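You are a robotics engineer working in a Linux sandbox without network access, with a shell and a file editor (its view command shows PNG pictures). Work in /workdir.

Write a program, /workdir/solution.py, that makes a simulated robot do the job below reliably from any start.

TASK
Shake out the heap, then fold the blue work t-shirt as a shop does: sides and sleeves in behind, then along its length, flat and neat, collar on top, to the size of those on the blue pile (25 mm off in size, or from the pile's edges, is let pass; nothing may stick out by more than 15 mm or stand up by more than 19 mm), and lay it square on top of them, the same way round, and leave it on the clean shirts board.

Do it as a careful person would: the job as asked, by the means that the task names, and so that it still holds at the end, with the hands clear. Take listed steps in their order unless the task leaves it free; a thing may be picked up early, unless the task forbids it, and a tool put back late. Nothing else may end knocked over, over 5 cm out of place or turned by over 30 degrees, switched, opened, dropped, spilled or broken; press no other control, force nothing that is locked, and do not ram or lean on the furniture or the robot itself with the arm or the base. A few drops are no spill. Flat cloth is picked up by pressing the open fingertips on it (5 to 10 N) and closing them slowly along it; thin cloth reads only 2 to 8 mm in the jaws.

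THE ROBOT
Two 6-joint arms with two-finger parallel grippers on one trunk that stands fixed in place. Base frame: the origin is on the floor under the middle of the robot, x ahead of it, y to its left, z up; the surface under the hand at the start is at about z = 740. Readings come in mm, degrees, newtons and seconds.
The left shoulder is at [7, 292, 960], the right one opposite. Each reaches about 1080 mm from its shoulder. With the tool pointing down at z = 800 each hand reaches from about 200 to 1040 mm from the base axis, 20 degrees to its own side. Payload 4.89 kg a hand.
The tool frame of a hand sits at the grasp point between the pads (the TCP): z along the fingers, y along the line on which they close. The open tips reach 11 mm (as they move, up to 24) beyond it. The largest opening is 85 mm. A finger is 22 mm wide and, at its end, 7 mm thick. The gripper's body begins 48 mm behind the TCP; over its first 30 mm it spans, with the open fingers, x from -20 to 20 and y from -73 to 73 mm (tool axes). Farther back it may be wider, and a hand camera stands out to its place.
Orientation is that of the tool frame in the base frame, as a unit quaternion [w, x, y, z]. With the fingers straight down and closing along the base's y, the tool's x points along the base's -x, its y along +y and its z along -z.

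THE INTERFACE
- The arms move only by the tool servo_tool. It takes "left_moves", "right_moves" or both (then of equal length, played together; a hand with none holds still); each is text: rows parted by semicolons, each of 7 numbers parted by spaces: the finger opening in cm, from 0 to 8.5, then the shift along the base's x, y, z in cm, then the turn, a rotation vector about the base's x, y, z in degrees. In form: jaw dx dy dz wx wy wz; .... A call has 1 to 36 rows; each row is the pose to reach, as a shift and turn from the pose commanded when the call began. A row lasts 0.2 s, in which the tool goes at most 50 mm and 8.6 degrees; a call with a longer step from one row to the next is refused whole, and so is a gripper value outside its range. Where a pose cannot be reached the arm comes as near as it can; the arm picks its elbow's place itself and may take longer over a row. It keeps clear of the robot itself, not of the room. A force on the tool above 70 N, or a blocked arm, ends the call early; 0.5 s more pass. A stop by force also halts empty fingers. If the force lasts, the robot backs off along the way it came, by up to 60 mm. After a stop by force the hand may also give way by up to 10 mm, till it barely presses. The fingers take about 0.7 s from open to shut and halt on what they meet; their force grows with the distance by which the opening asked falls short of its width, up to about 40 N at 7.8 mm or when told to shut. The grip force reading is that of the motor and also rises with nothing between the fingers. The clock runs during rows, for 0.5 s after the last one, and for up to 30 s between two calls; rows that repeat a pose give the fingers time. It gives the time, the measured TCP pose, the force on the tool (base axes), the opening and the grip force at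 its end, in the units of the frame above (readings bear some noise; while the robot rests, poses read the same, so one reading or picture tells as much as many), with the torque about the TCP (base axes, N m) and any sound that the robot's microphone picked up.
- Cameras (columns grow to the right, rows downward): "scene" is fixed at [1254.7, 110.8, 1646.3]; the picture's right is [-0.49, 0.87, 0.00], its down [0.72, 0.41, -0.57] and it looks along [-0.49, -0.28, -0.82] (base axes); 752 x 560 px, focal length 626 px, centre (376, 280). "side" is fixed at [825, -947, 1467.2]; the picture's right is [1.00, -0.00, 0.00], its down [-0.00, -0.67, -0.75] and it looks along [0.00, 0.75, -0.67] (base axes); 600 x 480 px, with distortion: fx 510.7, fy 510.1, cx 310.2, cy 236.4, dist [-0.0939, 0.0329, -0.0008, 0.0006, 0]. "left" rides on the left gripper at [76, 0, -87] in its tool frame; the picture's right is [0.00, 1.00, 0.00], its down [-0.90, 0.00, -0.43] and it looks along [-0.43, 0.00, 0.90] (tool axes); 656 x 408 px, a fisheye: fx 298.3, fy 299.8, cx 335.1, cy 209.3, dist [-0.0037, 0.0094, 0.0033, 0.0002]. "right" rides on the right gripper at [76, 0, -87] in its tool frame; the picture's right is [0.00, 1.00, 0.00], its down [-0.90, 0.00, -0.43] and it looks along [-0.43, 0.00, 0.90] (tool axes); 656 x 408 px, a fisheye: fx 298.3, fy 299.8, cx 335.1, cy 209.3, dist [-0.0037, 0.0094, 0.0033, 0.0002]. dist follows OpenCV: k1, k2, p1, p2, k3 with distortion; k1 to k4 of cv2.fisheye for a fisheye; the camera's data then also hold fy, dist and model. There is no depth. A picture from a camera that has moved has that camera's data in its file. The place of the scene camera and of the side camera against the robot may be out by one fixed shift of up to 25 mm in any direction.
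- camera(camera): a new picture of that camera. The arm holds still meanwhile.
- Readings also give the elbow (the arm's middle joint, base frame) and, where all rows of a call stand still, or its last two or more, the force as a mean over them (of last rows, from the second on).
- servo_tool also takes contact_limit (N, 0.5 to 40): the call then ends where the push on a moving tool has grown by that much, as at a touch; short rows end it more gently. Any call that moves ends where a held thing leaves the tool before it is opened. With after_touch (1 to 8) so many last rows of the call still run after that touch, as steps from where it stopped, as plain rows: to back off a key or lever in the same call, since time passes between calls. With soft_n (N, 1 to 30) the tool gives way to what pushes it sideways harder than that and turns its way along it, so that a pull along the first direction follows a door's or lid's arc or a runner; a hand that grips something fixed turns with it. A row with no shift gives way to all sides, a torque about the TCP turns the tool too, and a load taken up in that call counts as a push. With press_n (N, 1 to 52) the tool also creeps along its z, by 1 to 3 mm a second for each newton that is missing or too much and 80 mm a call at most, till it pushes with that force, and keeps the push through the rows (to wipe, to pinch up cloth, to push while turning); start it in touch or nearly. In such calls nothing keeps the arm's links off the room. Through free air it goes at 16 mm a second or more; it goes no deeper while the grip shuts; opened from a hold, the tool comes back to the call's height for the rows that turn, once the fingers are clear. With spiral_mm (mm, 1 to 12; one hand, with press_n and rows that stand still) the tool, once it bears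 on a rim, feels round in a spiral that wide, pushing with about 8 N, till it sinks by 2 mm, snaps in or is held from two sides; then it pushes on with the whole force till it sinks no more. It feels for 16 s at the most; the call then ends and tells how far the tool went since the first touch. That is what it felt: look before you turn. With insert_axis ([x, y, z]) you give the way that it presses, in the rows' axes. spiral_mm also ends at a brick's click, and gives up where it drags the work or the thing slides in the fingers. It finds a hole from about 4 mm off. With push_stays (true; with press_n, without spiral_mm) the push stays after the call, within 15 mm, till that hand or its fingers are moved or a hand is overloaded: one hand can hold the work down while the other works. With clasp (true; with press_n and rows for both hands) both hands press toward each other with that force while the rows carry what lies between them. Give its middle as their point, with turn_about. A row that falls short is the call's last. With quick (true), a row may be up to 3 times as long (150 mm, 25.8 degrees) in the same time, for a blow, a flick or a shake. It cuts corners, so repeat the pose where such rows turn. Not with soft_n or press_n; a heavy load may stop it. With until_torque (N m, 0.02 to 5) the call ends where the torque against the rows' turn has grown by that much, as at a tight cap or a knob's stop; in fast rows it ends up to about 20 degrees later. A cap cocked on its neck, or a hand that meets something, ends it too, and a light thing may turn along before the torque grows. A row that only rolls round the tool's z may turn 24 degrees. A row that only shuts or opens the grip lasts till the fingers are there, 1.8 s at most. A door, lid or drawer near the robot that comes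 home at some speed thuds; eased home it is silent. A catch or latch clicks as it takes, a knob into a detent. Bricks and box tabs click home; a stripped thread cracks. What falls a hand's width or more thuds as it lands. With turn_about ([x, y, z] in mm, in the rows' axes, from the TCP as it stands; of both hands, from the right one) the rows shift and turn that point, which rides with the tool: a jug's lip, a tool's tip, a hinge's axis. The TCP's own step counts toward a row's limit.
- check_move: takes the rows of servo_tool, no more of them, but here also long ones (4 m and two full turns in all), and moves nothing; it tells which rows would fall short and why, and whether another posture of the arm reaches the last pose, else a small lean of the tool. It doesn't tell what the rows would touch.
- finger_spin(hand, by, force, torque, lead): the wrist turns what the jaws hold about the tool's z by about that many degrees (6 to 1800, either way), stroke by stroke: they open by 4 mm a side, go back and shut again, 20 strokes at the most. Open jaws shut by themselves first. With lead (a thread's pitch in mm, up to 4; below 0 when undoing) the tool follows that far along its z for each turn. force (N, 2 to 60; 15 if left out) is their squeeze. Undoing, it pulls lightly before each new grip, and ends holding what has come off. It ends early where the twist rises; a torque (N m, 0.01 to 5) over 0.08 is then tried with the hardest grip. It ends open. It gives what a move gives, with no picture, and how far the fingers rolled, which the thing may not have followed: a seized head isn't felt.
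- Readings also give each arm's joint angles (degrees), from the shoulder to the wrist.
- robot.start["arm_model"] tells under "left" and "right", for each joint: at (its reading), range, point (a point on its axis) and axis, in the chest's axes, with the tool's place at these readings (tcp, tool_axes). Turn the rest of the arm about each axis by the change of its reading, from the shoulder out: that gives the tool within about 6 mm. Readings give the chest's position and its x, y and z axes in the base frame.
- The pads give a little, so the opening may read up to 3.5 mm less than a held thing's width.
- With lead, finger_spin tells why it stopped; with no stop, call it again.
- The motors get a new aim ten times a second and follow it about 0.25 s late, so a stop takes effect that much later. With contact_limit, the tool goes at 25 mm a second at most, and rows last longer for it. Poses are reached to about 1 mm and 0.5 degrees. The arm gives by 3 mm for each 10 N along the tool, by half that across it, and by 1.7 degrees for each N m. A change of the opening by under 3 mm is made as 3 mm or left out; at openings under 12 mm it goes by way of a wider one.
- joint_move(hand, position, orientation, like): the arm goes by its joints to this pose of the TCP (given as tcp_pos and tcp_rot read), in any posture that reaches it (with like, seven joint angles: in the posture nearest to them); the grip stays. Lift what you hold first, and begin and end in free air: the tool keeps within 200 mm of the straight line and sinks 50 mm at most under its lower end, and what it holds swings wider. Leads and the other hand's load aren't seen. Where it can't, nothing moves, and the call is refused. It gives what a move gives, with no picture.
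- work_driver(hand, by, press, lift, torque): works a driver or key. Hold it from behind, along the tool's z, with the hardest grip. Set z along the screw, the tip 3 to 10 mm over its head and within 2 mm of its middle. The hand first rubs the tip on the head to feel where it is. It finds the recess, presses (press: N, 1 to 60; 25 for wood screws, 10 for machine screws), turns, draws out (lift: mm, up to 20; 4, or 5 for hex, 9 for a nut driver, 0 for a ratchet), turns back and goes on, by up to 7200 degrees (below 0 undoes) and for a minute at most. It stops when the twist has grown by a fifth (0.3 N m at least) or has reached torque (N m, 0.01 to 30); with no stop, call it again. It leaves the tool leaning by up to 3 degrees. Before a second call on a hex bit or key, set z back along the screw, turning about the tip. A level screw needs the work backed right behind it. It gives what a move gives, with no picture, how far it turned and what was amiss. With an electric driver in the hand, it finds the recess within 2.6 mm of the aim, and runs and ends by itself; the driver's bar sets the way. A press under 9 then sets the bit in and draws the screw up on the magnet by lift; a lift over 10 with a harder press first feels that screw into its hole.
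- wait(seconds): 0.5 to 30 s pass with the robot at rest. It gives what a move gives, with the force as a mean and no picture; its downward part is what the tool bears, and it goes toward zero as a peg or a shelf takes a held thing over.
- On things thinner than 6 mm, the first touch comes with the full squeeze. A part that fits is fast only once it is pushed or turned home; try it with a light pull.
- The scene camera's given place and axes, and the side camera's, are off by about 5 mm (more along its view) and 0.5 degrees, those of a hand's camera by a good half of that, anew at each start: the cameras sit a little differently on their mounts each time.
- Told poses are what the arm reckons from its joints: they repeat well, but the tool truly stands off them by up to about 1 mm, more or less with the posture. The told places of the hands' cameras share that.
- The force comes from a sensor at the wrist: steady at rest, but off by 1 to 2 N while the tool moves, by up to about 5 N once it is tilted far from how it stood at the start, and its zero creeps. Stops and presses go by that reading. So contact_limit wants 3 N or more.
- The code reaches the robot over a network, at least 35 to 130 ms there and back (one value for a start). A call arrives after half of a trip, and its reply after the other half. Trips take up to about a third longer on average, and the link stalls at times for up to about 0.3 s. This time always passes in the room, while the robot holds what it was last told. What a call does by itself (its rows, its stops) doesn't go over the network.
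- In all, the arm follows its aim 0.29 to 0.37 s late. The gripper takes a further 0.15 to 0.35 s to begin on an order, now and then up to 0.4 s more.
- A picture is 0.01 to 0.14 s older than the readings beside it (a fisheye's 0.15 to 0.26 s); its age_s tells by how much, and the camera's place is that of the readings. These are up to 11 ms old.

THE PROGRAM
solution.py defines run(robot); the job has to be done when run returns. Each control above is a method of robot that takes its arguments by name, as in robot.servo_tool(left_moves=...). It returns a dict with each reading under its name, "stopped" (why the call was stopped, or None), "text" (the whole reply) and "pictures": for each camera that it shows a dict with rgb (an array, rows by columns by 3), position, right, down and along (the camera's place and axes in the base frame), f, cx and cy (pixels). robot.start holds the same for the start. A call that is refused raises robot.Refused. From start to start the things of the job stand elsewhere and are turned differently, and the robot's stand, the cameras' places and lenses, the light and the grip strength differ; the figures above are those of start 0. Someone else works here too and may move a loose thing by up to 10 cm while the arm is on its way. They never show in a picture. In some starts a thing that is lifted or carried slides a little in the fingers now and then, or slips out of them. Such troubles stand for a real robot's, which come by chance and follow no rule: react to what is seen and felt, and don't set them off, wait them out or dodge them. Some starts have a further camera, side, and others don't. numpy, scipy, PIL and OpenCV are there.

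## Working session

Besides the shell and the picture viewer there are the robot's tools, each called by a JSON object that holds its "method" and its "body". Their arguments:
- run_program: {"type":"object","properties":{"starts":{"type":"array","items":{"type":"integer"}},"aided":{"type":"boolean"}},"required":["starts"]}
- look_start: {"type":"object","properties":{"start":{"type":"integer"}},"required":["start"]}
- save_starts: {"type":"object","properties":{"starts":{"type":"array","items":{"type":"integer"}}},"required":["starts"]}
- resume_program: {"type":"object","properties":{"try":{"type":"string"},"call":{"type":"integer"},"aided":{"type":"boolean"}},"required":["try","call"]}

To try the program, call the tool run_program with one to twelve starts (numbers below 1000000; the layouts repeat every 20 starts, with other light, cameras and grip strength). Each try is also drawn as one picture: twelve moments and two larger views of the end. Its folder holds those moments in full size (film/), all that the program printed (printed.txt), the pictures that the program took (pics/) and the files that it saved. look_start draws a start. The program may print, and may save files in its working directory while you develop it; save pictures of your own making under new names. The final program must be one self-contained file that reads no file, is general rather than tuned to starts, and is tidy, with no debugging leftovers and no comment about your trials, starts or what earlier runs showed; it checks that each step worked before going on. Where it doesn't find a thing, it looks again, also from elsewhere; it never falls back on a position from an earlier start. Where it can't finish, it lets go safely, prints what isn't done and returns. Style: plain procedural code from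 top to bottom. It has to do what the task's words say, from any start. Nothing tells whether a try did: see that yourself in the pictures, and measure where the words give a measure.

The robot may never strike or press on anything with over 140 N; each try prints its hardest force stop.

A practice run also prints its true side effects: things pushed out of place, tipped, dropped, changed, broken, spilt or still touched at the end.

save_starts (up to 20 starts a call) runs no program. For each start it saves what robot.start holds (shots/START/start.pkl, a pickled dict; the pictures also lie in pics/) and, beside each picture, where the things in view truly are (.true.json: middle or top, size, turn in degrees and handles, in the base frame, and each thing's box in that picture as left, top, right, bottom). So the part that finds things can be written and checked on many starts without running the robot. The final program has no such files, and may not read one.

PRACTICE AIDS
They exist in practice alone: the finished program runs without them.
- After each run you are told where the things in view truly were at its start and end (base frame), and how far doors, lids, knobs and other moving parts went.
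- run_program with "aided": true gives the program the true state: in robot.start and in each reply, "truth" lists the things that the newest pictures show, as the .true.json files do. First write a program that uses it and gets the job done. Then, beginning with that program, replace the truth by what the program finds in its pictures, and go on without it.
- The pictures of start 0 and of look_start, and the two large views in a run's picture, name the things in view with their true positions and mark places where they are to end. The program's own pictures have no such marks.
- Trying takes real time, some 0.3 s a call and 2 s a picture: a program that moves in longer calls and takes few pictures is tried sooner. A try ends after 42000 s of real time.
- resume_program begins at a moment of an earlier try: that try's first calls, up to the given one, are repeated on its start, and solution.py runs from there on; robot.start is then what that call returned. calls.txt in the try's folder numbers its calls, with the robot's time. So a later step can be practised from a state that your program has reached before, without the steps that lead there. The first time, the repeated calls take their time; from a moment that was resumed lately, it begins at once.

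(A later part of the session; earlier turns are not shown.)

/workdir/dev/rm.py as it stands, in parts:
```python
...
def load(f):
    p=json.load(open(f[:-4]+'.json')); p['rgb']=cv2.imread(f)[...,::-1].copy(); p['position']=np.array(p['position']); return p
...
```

View /workdir/v/m.png

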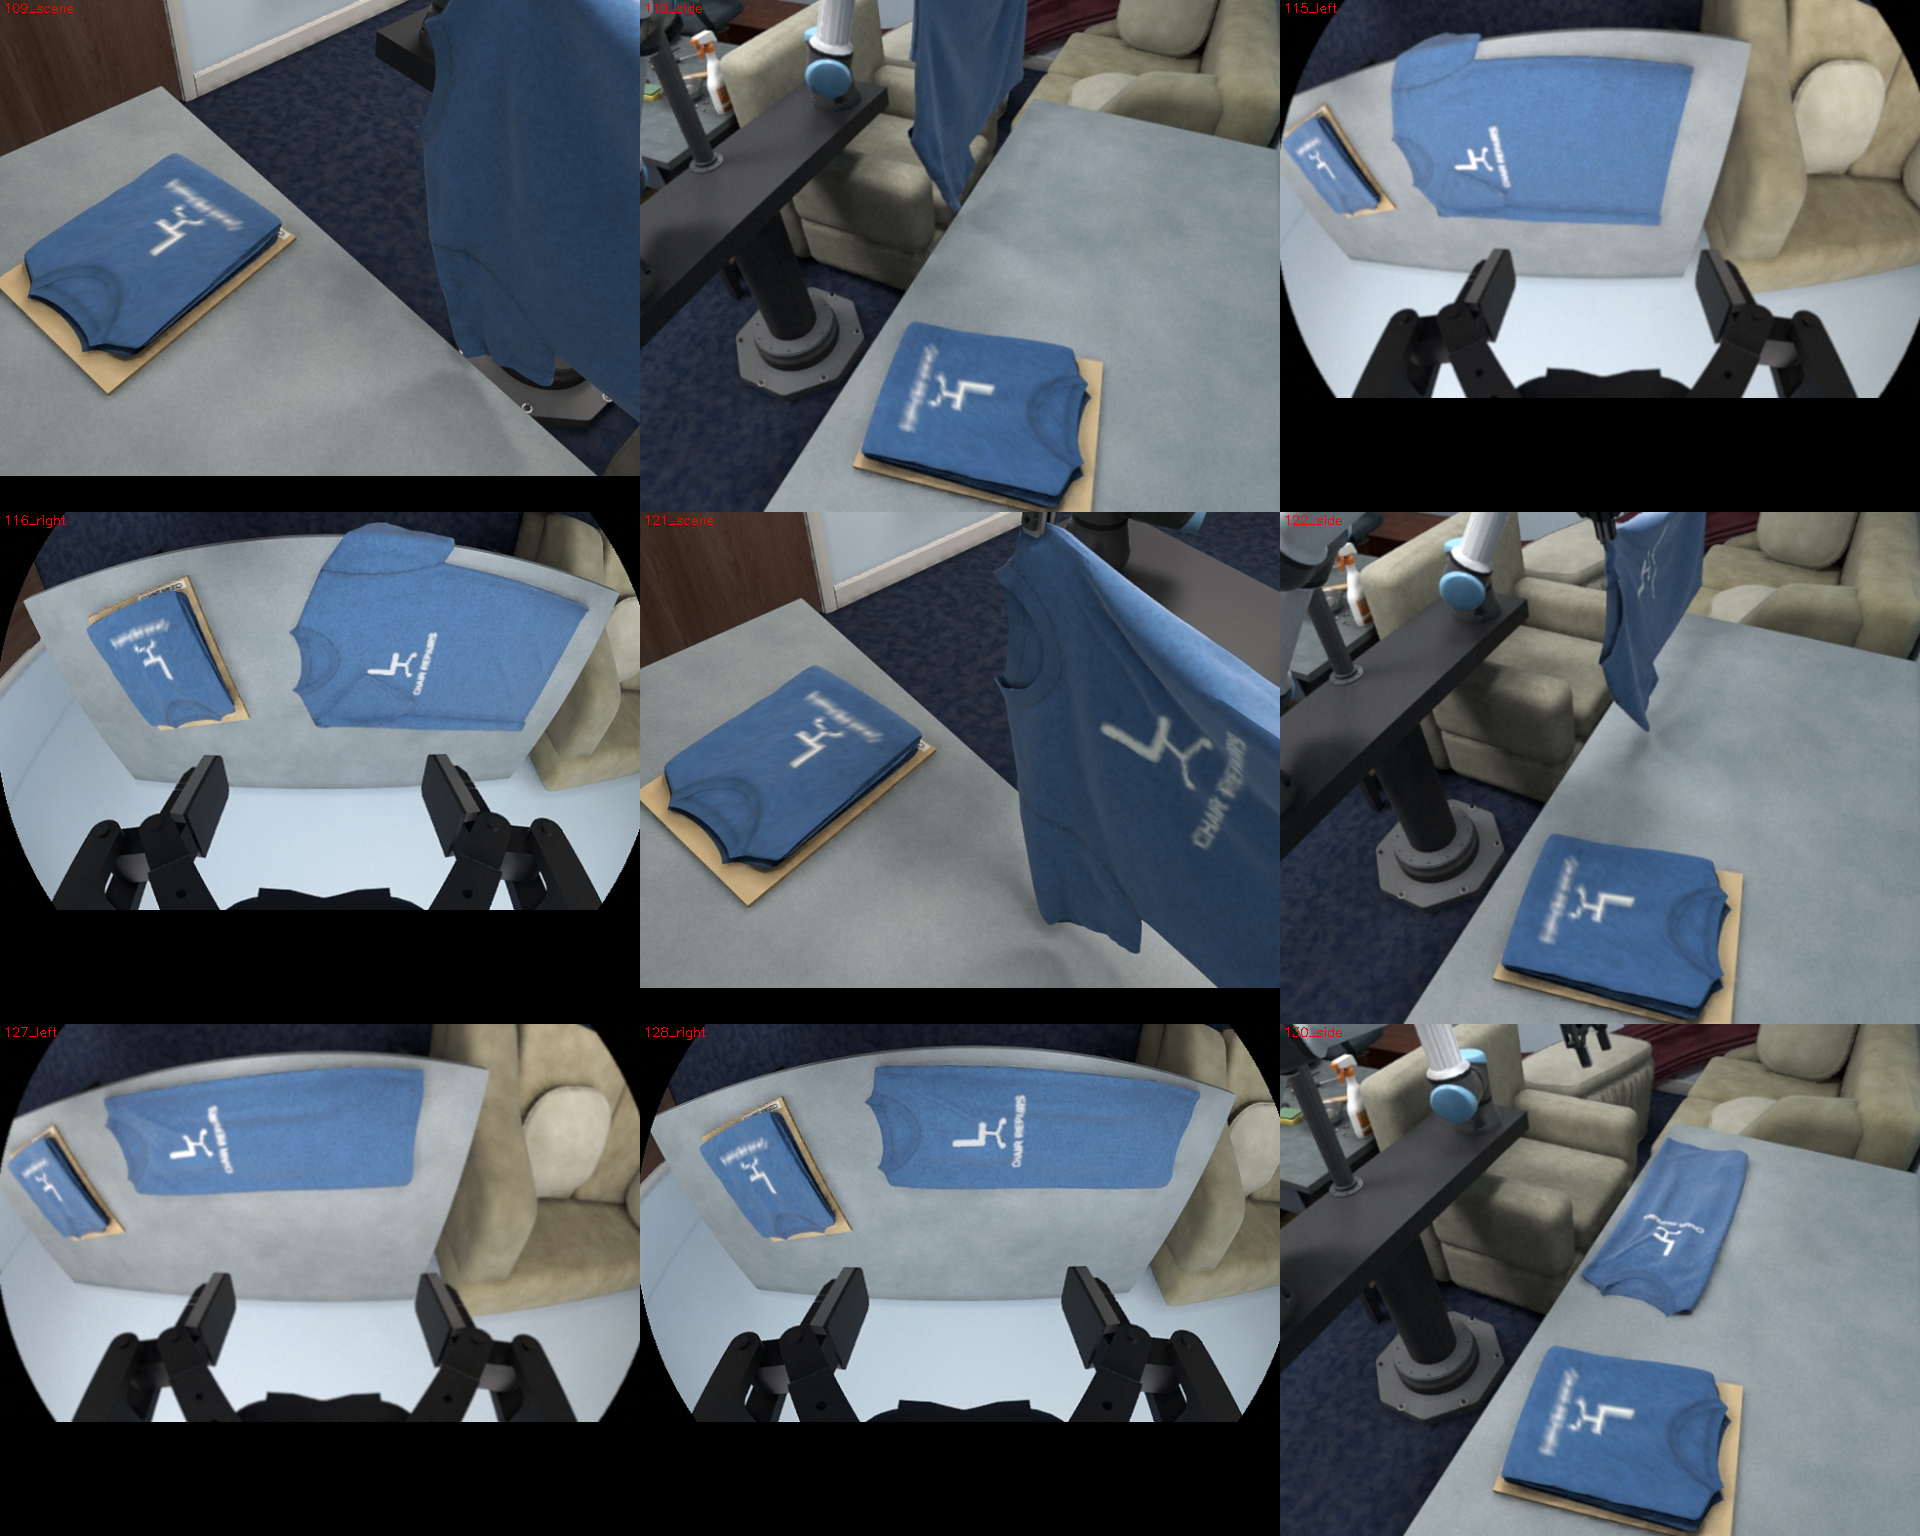

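```bash
cd /workdir; cp dev/prog.py dev/prog_011.py
python3 - <<'E'
import pickle,json,glob
s=pickle.load(open('/workdir/shots/0/start.pkl','rb'))
print([ (j['at'],j['range']) for j in s['arm_model']['left']['joints']] if 'joints' in s['arm_model']['left'] else s['arm_model']['left'])
for k in range(20):
    th=[t for f in glob.glob(f'/workdir/shots/{k}/pics/000_*.true.json') for t in json.load(open(f))['things']]
    b=[t for t in th if 'board' in t['name']][0]; p=[t for t in th if 'folded' in t['name']]
    print(k,b['top'],b['yaw'],b.get('size'),{(tuple(q.get('centre',q.get('top'))),q.get('yaw'),tuple(q.get('size',()))) for q in p})
E
cat sim/part.py sim/whole.py dev/x8.py
```

```text
{'at': [22.5, 15.15, 0.0, 88.18, 103.3, 89.99, 22.52], 'range': [[-170.0, 170.0], [-95.0, 112.0], [0.0, 0.0], [2.0, 164.0], [-66.0, 273.0], [-170.0, 170.0], [-175.0, 175.0]], 'point': [[60.0, 420.0, 0.0], [7.2, 292.5, 0.0], [7.2, 292.5, 0.0], [159.9, 371.0, 410.2], [512.4, 225.1, 319.8], [463.8, 107.8, 319.8], [556.1, 69.5, 219.8]], 'axis': [[0.0, 0.0, -1.0], [0.3826, 0.9239, 0.0], [0.0, 0.0, 0.0], [0.3826, 0.9239, 0.0], [-0.3826, -0.9239, 0.0], [0.9239, -0.3826, -0.0005], [0.0005, 0.0, 1.0]], 'slides': [False, False, False, False, False, False, False], 'tcp': [556.0, 69.5, 77.8], 'tool_axes': [[-1.0, -0.0004, 0.0005], [-0.0004, 1.0, 0.0], [-0.0005, 0.0, -1.0]]}
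0 [945.0, -379.0, 781.0] -76.0 [300.0, 390.0] {((936.0, -378.0, 778.0), -74.0, (286.0, 372.0, 20.0))}
1 [890.0, -368.0, 781.0] -105.0 [300.0, 390.0] set()
2 [898.0, -384.0, 781.0] -74.0 [300.0, 390.0] {((904.0, -385.0, 758.0), -76.0, (286.0, 372.0, 20.0)), ((889.0, -382.0, 778.0), -73.0, (286.0, 372.0, 20.0))}
3 [909.0, -339.0, 781.0] -74.0 [300.0, 390.0] set()
4 [940.0, -388.0, 781.0] -79.0 [300.0, 390.0] set()
5 [900.0, -350.0, 781.0] -76.0 [300.0, 390.0] {((891.0, -348.0, 778.0), -74.0, (286.0, 372.0, 20.0)), ((906.0, -349.0, 758.0), -77.0, (286.0, 372.0, 20.0))}
6 [923.0, -352.0, 781.0] -81.0 [300.0, 390.0] set()
7 [941.0, -344.0, 781.0] -99.0 [300.0, 390.0] set()
8 [859.0, -427.0, 781.0] -80.0 [300.0, 390.0] {((850.0, -424.0, 778.0), -79.0, (286.0, 372.0, 20.0)), ((866.0, -422.0, 758.0), -81.0, (286.0, 372.0, 20.0))}
9 [919.0, -438.0, 781.0] -102.0 [300.0, 390.0] {((912.0, -432.0, 778.0), -100.0, (286.0, 372.0, 20.0))}
10 [920.0, -336.0, 781.0] -85.0 [300.0, 390.0] set()
11 [864.0, -339.0, 781.0] -89.0 [300.0, 390.0] {((856.0, -335.0, 778.0), -88.0, (286.0, 372.0, 20.0)), ((873.0, -340.0, 758.0), -90.0, (286.0, 372.0, 20.0))}
12 [923.0, -447.0, 781.0] -81.0 [300.0, 390.0] set()
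13 [887.0, -447.0, 781.0] -99.0 [300.0, 390.0] {((880.0, -442.0, 778.0), -98.0, (286.0, 372.0, 20.0))}
14 [877.0, -425.0, 781.0] -105.0 [300.0, 390.0] {((883.0, -426.0, 758.0), -106.0, (286.0, 372.0, 20.0)), ((870.0, -419.0, 778.0), -103.0, (286.0, 372.0, 20.0))}
15 [860.0, -347.0, 781.0] -81.0 [300.0, 390.0] {((851.0, -344.0, 778.0), -80.0, (286.0, 372.0, 20.0))}
16 [865.0, -338.0, 781.0] -101.0 [300.0, 390.0] {((858.0, -332.0, 778.0), -100.0, (286.0, 372.0, 20.0)), ((872.0, -343.0, 758.0), -102.0, (286.0, 372.0, 20.0))}
17 [915.0, -398.0, 781.0] -100.0 [300.0, 390.0] set()
18 [908.0, -352.0, 781.0] -92.0 [300.0, 390.0] {((900.0, -348.0, 778.0), -90.0, (286.0, 372.0, 20.0)), ((917.0, -356.0, 758.0), -93.0, (286.0, 372.0, 20.0))}
19 [895.0, -391.0, 781.0] -105.0 [300.0, 390.0] {((888.0, -385.0, 778.0), -104.0, (286.0, 372.0, 20.0)), ((901.0, -391.0, 758.0), -106.0, (286.0, 372.0, 20.0))}
"""part.py layout face layers VAR: start from a flat shirt (face 1 up, -1 down)"""
import sys,os,time; sys.path[:0]=['/workdir/sim','/workdir/dev']
from world import World, view; from mont import mont; import numpy as np, glob, cv2
k,face,NL=map(int,sys.argv[1:4]); tag=os.environ.get('TAG','p'); d=f'/tmp/w/{tag}_start{k}'; os.system(f'rm -rf {d}'); os.makedirs(d); os.chdir(d)
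W=World(k,layers=NL,bend=float(os.environ.get('BEND',2.5))); W.c.x[:]=np.load(f'/workdir/sim/heap1_0.npy') if NL==1 else W.c.x
G={}; exec(open('/workdir/dev/prog.py').read()+open('/workdir/dev/dbg.py').read(),G)
var=eval(sys.argv[4]) if len(sys.argv)>4 else {}; G['variant']=lambda k:{'limit':300,**var}
def peek(*c):
    G['D'].k+=1; cv2.imwrite(f"map{G['D'].k:02d}_{G['D'].n:03d}.png",np.hstack([i[:308,108:412] for i in W.shots(kinds='fs')]))
G['peek']=peek; lay=G['lay_from_side']
def skip(*a): G['lay_from_side']=lay
def cheat(): W.c.flat((840,G['S'].collar_y),90,face=face); W.still=0; W.wait(.5)
G['lay_from_side']=skip; G['shake_out']=cheat
G['run'](W)
P=W.c.x[:,:3].astype(float); a=np.radians(W.board[2]); l=(P[:,:2]-W.board[:2])@np.array([[np.cos(a),-np.sin(a)],[np.sin(a),np.cos(a)]])+(8,0)
print('t',round(W.t),'board',np.round(W.board),'along',l[:,0].min().round(),l[:,0].max().round(),'across',l[:,1].min().round(),l[:,1].max().round(),'top',P[:,2].max().round())
cv2.imwrite('map99.png',W.draw(view((*W.board[:2],1700),(*W.board[:2],788),f=700,w=608,h=340,up=(0,1,0)))[:,:,::-1])
mont(sorted(glob.glob('map*.png'))[6:],f'/workdir/v/{tag}{k}.png',4,500)
"""whole.py layout heap [layers] [VAR dict]: run the development build in my stand-in"""
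import sys,os,time; sys.path[:0]=['/workdir/sim','/workdir/dev']
from world import World; from mont import mont; import numpy as np, glob
k,hp=int(sys.argv[1]),int(sys.argv[2]); NL=int(sys.argv[3]) if len(sys.argv)>3 else 1; d=f'/tmp/w/{hp}_start{k}'; os.system(f'rm -rf {d}'); os.makedirs(d); os.chdir(d)
W=World(k,layers=NL); W.c.x[:]=np.load(f'/workdir/sim/heap{NL}_{hp}.npy')
G={}; exec(open('/workdir/dev/prog.py').read()+open('/workdir/dev/dbg.py').read(),G)
var=eval(sys.argv[4]) if len(sys.argv)>4 else {}; G['variant']=lambda k:{'limit':300,**var}
def peek(*c):
    import cv2; G['D'].k+=1; cv2.imwrite(f"map{G['D'].k:02d}_{G['D'].n:03d}.png",np.hstack([i[:308,108:412] for i in W.shots(kinds='fs')]))
G['peek']=peek; G['run'](W)
P=W.c.x[:,:3].astype(float); a=np.radians(W.board[2]); l=(P[:,:2]-W.board[:2])@np.array([[np.cos(a),-np.sin(a)],[np.sin(a),np.cos(a)]])+(8,0)
print('t',round(W.t),'board',np.round(W.board),'along',l[:,0].min().round(),l[:,0].max().round(),'across',l[:,1].min().round(),l[:,1].max().round(),'top',P[:,2].max().round())
mont(sorted(glob.glob('map*.png'))[5:],f'/workdir/v/m{hp}.png',5,400)
def work(robot):
    S.robot, S.last = robot, robot.start
    S.jaw = {hand: 85.0 for hand in HANDS}
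    begin(robot)
    measure_pile(survey())
    home = S.pile.middle, S.pile.yaw
    bring_board(vec(S.edge + S.size[0] / 2 - 20, -310), 4, 25)
    bring_board(*home, 20)
```

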